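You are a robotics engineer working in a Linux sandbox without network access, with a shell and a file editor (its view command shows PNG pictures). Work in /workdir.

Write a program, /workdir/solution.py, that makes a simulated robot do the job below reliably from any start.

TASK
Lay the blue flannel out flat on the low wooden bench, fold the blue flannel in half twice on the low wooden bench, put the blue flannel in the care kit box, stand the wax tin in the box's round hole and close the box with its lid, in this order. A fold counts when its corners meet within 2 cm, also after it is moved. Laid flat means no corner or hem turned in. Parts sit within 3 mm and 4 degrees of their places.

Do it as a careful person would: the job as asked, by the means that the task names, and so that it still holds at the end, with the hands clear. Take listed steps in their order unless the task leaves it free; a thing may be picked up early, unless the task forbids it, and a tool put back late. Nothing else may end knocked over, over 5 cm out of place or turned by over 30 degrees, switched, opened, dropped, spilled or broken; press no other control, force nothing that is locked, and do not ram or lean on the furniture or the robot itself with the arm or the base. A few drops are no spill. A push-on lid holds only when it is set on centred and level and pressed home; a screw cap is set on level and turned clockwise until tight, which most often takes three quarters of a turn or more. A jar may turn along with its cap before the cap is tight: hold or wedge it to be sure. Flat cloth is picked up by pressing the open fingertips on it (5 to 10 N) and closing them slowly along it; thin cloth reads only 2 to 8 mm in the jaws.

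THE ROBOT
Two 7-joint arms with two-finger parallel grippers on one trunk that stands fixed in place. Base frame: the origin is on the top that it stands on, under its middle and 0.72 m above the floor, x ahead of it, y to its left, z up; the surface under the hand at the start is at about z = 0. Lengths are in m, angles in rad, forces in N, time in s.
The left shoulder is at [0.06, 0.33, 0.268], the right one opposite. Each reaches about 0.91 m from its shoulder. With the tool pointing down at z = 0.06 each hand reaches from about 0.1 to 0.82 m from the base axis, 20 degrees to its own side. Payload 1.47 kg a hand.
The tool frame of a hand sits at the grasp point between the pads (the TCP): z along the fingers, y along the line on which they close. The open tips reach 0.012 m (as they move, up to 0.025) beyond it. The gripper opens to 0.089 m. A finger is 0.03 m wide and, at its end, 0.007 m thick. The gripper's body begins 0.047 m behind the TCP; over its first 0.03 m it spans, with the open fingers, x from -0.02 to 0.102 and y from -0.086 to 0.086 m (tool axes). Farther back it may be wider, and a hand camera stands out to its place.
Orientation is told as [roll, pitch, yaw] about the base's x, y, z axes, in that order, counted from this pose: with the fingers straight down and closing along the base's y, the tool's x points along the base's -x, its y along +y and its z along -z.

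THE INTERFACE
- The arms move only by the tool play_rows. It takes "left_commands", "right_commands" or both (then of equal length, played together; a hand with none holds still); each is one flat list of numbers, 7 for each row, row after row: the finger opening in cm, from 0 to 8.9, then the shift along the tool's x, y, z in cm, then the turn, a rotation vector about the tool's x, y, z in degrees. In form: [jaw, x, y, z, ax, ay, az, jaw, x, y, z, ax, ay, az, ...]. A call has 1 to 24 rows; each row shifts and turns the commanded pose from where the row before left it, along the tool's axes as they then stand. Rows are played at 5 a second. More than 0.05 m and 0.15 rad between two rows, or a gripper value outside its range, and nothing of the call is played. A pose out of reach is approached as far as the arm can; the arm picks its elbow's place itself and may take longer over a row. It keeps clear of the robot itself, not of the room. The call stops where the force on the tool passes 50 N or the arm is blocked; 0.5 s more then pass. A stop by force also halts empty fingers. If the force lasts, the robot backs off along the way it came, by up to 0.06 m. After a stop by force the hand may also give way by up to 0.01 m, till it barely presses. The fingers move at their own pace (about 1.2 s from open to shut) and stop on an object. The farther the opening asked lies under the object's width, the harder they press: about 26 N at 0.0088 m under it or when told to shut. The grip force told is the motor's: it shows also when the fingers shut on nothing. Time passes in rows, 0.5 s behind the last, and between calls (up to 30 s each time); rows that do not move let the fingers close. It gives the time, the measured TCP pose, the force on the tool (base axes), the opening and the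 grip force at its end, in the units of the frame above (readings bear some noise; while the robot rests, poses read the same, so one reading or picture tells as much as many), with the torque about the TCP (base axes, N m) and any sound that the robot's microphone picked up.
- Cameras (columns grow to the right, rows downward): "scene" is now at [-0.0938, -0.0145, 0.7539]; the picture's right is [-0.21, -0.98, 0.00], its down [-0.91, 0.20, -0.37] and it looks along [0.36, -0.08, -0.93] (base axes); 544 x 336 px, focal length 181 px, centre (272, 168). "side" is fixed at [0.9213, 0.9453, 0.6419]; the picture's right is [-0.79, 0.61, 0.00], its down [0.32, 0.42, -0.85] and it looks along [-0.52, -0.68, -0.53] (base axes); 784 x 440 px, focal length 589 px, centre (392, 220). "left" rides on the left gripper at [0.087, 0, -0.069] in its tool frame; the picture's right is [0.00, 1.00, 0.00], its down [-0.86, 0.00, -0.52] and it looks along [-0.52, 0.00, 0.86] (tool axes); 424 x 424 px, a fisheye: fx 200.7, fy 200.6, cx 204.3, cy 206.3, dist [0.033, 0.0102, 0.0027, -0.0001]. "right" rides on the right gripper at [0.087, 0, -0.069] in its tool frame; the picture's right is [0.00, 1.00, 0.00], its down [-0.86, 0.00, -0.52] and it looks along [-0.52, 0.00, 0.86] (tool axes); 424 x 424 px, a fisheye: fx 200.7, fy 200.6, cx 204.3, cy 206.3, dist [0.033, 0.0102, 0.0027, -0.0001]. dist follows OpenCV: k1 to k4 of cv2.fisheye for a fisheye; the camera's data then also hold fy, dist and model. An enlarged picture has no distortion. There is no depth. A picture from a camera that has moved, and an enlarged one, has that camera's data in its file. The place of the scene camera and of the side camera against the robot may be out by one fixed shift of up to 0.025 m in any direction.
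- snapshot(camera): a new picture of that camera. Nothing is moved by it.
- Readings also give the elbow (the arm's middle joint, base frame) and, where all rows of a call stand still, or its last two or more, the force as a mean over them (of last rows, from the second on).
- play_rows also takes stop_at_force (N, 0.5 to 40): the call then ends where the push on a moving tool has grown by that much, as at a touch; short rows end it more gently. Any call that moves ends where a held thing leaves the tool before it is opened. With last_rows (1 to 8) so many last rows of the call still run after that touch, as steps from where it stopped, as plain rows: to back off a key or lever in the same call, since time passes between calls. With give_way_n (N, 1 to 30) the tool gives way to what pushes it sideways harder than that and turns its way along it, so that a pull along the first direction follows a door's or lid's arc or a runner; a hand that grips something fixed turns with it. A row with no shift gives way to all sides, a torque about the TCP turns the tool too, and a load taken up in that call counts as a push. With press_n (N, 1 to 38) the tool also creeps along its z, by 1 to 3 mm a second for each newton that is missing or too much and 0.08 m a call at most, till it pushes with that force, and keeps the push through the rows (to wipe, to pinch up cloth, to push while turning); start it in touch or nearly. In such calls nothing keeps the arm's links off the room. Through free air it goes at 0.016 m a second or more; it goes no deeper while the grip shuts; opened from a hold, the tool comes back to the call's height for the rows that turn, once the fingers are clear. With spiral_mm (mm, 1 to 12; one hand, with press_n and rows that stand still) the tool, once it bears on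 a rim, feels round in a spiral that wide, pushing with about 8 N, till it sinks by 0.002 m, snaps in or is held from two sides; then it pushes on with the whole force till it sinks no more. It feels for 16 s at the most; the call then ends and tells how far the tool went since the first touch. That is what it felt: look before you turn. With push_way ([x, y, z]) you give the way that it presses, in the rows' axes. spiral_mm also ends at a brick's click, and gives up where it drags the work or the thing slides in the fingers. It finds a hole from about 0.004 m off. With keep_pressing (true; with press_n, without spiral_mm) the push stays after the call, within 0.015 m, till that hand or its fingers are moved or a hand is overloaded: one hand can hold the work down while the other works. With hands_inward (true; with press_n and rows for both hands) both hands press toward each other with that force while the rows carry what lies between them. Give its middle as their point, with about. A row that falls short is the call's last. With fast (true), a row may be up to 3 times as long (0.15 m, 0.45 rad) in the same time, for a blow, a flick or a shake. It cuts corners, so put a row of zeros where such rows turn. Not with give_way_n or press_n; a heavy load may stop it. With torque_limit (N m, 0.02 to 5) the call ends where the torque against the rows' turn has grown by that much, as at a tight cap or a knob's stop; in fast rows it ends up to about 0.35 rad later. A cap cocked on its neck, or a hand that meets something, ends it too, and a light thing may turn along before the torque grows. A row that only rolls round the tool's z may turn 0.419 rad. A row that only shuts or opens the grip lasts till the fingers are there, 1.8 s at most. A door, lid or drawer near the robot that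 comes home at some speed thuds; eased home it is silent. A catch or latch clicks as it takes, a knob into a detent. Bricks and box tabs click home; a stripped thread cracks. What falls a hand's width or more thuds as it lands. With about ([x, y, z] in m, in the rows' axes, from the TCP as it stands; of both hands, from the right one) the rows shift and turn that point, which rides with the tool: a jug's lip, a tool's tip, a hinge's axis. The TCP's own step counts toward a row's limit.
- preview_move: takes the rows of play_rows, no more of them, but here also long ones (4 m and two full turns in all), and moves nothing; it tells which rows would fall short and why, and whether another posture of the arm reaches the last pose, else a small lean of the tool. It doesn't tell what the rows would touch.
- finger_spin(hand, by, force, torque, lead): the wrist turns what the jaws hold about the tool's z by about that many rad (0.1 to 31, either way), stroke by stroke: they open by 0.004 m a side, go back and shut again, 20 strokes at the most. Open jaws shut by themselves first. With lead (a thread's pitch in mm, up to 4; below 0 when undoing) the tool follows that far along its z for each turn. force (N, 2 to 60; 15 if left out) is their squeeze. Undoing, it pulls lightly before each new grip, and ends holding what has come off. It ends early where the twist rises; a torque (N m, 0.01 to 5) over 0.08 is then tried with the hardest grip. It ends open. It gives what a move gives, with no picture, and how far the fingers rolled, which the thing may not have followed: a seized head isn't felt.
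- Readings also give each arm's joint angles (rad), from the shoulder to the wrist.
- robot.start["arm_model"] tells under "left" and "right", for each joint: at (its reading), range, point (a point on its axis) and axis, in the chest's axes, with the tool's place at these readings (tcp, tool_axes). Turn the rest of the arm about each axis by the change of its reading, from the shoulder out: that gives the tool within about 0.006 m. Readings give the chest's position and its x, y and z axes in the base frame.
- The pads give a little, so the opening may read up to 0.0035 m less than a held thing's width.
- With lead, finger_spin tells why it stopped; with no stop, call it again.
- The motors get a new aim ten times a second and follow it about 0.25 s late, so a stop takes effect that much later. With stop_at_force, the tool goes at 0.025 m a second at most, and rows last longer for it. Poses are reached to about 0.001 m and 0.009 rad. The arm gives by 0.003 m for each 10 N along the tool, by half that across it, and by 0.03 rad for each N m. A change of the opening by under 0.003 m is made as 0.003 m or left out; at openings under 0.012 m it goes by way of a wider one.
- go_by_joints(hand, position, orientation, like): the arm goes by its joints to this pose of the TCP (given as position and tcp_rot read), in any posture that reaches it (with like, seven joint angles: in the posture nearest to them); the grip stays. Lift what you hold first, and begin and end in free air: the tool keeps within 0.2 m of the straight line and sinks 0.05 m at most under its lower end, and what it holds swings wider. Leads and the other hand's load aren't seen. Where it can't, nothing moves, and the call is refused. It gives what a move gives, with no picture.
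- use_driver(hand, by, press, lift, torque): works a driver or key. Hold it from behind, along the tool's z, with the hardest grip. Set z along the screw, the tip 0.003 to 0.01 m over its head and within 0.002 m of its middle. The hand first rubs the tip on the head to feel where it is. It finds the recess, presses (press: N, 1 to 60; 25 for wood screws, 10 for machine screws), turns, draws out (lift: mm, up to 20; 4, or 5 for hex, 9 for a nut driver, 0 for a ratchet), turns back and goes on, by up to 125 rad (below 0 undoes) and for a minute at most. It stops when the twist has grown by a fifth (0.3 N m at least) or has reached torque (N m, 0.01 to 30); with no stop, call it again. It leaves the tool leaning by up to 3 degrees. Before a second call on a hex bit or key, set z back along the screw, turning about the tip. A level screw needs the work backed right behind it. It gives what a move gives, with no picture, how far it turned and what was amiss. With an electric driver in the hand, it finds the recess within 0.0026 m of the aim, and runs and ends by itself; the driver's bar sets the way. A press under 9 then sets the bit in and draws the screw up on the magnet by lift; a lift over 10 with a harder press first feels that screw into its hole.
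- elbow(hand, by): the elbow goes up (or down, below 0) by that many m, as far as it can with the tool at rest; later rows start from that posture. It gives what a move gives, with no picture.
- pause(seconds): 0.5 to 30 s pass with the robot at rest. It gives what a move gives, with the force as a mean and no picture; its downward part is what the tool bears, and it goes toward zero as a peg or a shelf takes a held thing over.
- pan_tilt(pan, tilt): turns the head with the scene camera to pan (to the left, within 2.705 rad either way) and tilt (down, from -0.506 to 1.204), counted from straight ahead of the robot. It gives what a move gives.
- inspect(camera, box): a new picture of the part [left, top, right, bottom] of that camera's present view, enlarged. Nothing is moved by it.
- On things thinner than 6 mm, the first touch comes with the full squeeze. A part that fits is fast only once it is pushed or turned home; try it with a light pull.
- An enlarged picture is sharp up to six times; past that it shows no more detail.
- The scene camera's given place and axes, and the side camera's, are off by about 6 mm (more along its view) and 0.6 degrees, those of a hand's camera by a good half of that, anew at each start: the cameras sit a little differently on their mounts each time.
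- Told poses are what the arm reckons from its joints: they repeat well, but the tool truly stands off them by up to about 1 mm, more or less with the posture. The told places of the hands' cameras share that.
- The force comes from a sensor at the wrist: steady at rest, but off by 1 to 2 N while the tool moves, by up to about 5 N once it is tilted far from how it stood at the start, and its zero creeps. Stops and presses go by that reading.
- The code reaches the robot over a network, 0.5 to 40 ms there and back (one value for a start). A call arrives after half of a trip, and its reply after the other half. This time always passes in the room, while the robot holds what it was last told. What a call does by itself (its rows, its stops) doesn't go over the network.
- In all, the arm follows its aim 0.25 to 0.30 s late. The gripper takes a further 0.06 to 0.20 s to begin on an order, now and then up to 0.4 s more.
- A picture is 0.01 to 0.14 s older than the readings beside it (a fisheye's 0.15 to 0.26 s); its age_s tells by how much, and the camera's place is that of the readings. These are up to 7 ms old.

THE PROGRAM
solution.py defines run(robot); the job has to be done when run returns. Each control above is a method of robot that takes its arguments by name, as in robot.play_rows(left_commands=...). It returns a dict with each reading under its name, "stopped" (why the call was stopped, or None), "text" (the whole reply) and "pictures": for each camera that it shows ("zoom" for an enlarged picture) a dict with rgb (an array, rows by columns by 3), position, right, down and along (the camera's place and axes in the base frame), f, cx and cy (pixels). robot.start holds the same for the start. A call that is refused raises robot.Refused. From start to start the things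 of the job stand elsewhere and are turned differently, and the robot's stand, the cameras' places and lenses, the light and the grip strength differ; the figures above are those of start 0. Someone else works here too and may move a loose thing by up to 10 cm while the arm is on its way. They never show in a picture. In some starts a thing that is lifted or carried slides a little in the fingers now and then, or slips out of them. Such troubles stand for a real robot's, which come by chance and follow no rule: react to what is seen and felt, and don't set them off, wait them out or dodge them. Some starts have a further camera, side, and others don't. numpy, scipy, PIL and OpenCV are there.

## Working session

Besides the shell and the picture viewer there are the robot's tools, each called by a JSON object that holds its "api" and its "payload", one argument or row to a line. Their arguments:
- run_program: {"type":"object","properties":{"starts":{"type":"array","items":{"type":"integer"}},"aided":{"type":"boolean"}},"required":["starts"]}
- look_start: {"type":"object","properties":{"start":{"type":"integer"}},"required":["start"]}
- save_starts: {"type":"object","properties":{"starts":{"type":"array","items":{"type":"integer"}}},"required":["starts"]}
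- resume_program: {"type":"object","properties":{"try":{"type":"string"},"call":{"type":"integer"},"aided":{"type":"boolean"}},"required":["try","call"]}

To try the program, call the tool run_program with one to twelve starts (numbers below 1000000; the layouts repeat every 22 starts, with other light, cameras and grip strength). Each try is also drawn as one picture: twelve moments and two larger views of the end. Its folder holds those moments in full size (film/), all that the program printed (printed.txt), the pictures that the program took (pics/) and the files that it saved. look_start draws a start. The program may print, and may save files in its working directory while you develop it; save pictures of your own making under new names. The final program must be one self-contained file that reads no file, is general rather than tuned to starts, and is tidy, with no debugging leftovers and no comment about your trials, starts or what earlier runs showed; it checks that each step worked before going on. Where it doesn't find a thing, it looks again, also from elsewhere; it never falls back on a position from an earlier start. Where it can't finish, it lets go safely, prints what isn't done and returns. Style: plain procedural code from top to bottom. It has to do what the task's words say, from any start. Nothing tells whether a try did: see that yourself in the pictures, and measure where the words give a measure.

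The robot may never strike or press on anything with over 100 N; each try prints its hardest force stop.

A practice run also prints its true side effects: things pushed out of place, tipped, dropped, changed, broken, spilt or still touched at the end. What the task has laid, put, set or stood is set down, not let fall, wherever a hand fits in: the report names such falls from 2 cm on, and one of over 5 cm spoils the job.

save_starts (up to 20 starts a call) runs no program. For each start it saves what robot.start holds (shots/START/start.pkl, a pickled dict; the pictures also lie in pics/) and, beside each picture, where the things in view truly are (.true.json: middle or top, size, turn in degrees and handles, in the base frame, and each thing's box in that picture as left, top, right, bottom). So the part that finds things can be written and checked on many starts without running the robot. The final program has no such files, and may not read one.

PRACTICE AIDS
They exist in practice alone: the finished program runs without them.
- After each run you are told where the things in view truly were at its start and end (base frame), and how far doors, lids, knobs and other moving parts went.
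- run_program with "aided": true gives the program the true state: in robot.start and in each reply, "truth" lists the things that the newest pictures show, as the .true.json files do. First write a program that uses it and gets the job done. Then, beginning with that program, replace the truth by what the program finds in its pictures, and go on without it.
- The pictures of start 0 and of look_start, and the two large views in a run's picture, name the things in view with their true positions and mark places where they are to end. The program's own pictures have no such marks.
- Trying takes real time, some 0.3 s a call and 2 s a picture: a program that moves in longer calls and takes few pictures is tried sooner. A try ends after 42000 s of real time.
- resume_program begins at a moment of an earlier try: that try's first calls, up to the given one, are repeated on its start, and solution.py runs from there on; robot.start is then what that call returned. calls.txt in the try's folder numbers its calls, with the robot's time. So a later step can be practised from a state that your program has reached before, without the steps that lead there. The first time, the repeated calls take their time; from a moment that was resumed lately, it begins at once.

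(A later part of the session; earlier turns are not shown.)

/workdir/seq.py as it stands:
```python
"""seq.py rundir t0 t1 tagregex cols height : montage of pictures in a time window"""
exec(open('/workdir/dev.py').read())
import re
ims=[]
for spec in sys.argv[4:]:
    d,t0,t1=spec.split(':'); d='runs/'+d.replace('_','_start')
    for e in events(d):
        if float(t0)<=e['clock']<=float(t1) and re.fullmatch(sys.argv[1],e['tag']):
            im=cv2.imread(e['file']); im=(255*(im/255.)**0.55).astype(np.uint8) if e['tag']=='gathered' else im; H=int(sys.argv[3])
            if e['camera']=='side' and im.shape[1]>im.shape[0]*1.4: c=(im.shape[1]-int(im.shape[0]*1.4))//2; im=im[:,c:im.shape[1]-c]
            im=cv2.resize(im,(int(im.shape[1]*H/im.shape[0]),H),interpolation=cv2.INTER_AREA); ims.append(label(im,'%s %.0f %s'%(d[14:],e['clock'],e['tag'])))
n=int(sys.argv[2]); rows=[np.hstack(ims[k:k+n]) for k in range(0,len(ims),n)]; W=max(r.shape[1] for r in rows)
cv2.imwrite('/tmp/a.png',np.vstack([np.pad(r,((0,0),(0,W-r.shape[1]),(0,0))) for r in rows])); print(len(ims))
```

View /tmp/a.png

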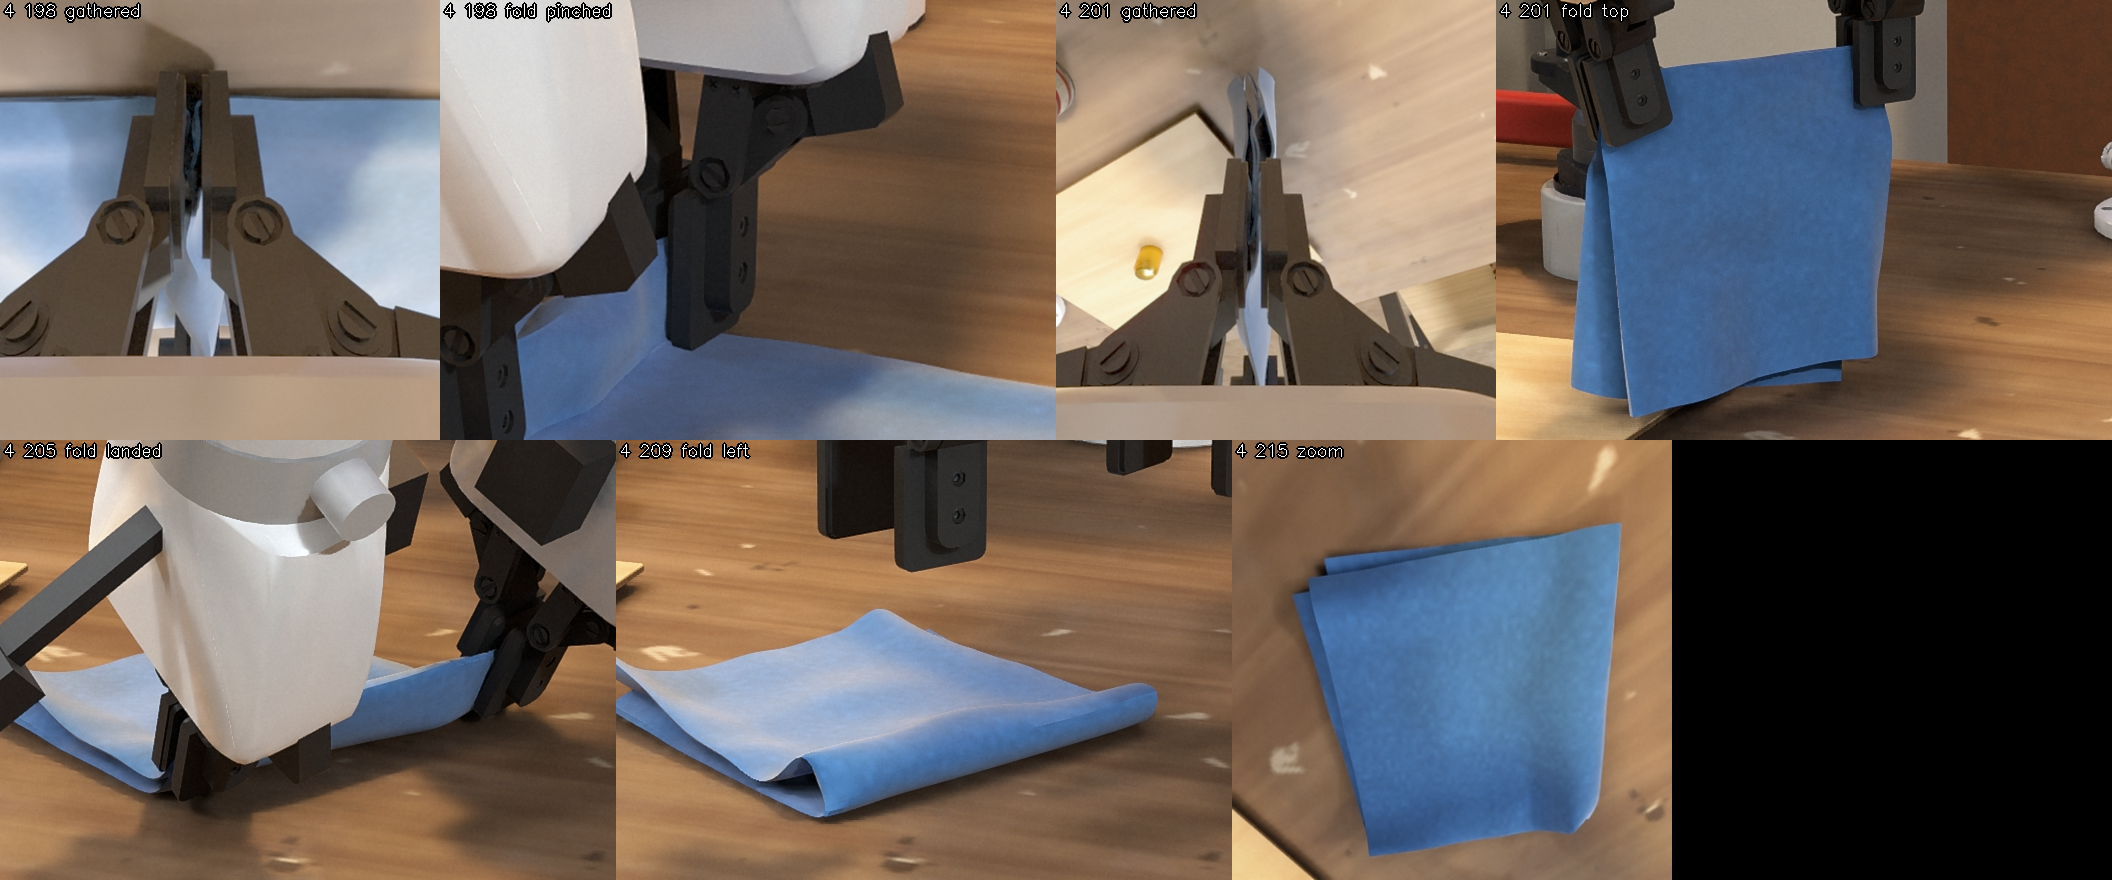

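```bash
cd /workdir; for s in 0 1 2 3 4 5 6 7 9 11; do grep -B1 "seen 0" runs/033_start$s/log.txt | grep -v "^--" | tail -2 | cut -c15-190 | tr '\n' ' ' | sed 's/shape share//; s/rect.*gap/gap/'; echo; done; grep "bite\|pair\|corners" runs/033_start8/log.txt | head -12 | cut -c1-260; python3 seq.py "fold top|fold landed|fold pinched" 3 440 033_0:160:205 033_2:150:190
```

```text
  1.011 [0.2867 0.2961 0.2987 0.2991] gap 0.0039  seen 0 true [[0.345, -0.131, 0.004], [0.561, 0.071, 0.002], [0.372, 0.281, 0.003], [0.148, 0.09, 0.003]] 0.99 0.01 
  0.989 [0.2882 0.2949 0.2984 0.2985] gap 0.0057  seen 0 true [[0.37, -0.016, 0.001], [0.579, 0.195, 0.002], [0.386, 0.407, 0.001], [0.178, 0.209, 0.001]] 0.97 0.006 
  1.002 [0.2912 0.2924 0.295  0.3046] gap 0.0037  seen 0 true [[0.37, -0.025, 0.002], [0.581, 0.18, 0.002], [0.391, 0.397, 0.001], [0.173, 0.194, 0.001]] 0.99 0.008 
  1.013 [0.2933 0.2941 0.2953 0.3031] gap 0.0047  seen 0 true [[0.511, -0.156, 0.001], [0.728, 0.049, 0.001], [0.525, 0.259, 0.001], [0.316, 0.057, 0.007]] 0.98 0.011 
  1.006 [0.2902 0.2941 0.2945 0.3042] gap 0.0033  seen 0 true [[0.361, -0.028, 0.002], [0.567, 0.179, 0.003], [0.366, 0.395, 0.001], [0.157, 0.182, 0.002]] 0.98 0.009 
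  0.988 [0.2918 0.2918 0.2924 0.2946] gap 0.0044  seen 0 true [[0.337, -0.071, 0.003], [0.551, 0.133, 0.002], [0.355, 0.351, 0.001], [0.147, 0.156, 0.001]] 0.98 0.006 
  0.985 [0.2869 0.2919 0.2964 0.2976] gap 0.0040  seen 0 true [[0.398, -0.035, 0.001], [0.606, 0.175, 0.002], [0.409, 0.387, 0.001], [0.204, 0.183, 0.001]] 0.98 0.009 
  1.014 [0.2892 0.2965 0.2976 0.3002] gap 0.0025  seen 0 true [[0.415, -0.061, 0.002], [0.608, 0.162, 0.002], [0.387, 0.36, 0.004], [0.2, 0.134, 0.002]] 1.0 0.009 
  0.996 [0.2912 0.2932 0.294  0.2972] gap 0.0047  seen 0 true [[0.371, -0.034, 0.001], [0.528, 0.21, 0.002], [0.287, 0.38, 0.001], [0.128, 0.133, 0.002]] 1.0 0.007 
  0.992 [0.29   0.2935 0.2949 0.2959] gap 0.0030  seen 0 true [[0.375, -0.044, 0.001], [0.596, 0.151, 0.002], [0.417, 0.376, 0.001], [0.193, 0.189, 0.002]] 0.99 0.007 
[  41.7   183] corners [('2', array([0.485, 0.218]), np.float64(0.1)), ('3', array([0.3137, 0.0882]), np.float64(0.2)), ('0', array([0.3959, 0.041 ]), np.float64(1.9)), ('1', array([0.4956, 0.0834]), np.float64(2.4)), ('x', array([0.4878, 0.1683]), np.float64(
[  51.6   239] bite left [ 0.4697  0.2093  0.0016 -5.0192 -0.0022 -0.0003  0.    ] F [-1.1, 0.3, 6.4] w 0.0084 20.8 q [0.332, 0.244, -0.044, 2.41, 0.026, 0.485, -1.611]
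[  74.5   364] corners [('3', array([0.3134, 0.0879]), np.float64(0.5)), ('0', array([0.3967, 0.0412]), np.float64(1.8)), ('2', array([0.4743, 0.2203]), np.float64(1.8)), ('1', array([0.4953, 0.0829]), np.float64(2.3)), ('x', array([0.4451, 0.0021]), np.float6
[  85.3   428] bite left [ 0.4598  0.2106  0.0013 -1.812  -0.0005 -0.0019  0.    ] F [-1.5, 0.3, 6.8] w 0.0084 19.3 q [0.271, 0.22, 0.019, 2.447, -0.01, 0.471, 1.627]
[ 102.8   538] corners [('3', array([0.3134, 0.0881]), np.float64(0.4)), ('2', array([0.4744, 0.2261]), np.float64(1.1)), ('0', array([0.3967, 0.0411]), np.float64(1.2)), ('1', array([0.4955, 0.0826]), np.float64(1.6)), ('x', array([0.4717, 0.2032]), np.float6
[ 112.4   625] bite left [ 0.4621  0.2077  0.0016 -3.2042  0.0017 -0.0051  0.    ] F [-0.9, -0.4, 7.7] w 0.0084 20.8 q [0.284, 0.227, 0.012, 2.438, -0.012, 0.471, 0.244]
[ 131.6   755] corners [('3', array([0.3117, 0.087 ]), np.float64(0.5)), ('0', array([0.409 , 0.0354]), np.float64(1.6)), ('x', array([0.47  , 0.0023]), np.float64(2.7)), ('2', array([0.4819, 0.203 ]), np.float64(4.2)), ('x', array([0.4924, 0.1712]), np.float6
[ 144.8   834] bite left [ 0.3333  0.0981  0.0014 -1.5789 -0.0071 -0.0159  0.    ] F [1.7, -0.3, 6.8] w 0.0116 18.1 q [0.415, 0.072, 0.279, 2.67, -0.063, 0.386, 2.314]
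[ 161.5   925] corners [('3', array([0.3076, 0.0837]), np.float64(0.1)), ('0', array([0.4095, 0.0355]), np.float64(1.9)), ('x', array([0.471 , 0.0031]), np.float64(2.6)), ('2', array([0.4822, 0.2046]), np.float64(3.9)), ('x', array([0.4925, 0.1711]), np.float6
[ 161.5   927] pair 3.8531697682139185 left {'left': {'point': array([0.3076, 0.0837]), 'hems': array([[ 0.9875, -0.1576],
[ 161.5   927] pair 3.8531697682139185 left {'left': {'point': array([0.4095, 0.0355]), 'hems': array([[ 0.9272, -0.3745],
[ 177.9  1012] bite right [ 0.3324  0.0985  0.0013 -1.578   0.002  -0.      0.    ] F [1.3, 0.5, 7.5] w 0.0112 20.9 q [0.956, 0.442, 0.049, 2.094, -0.035, 0.604, -0.536]
6
```

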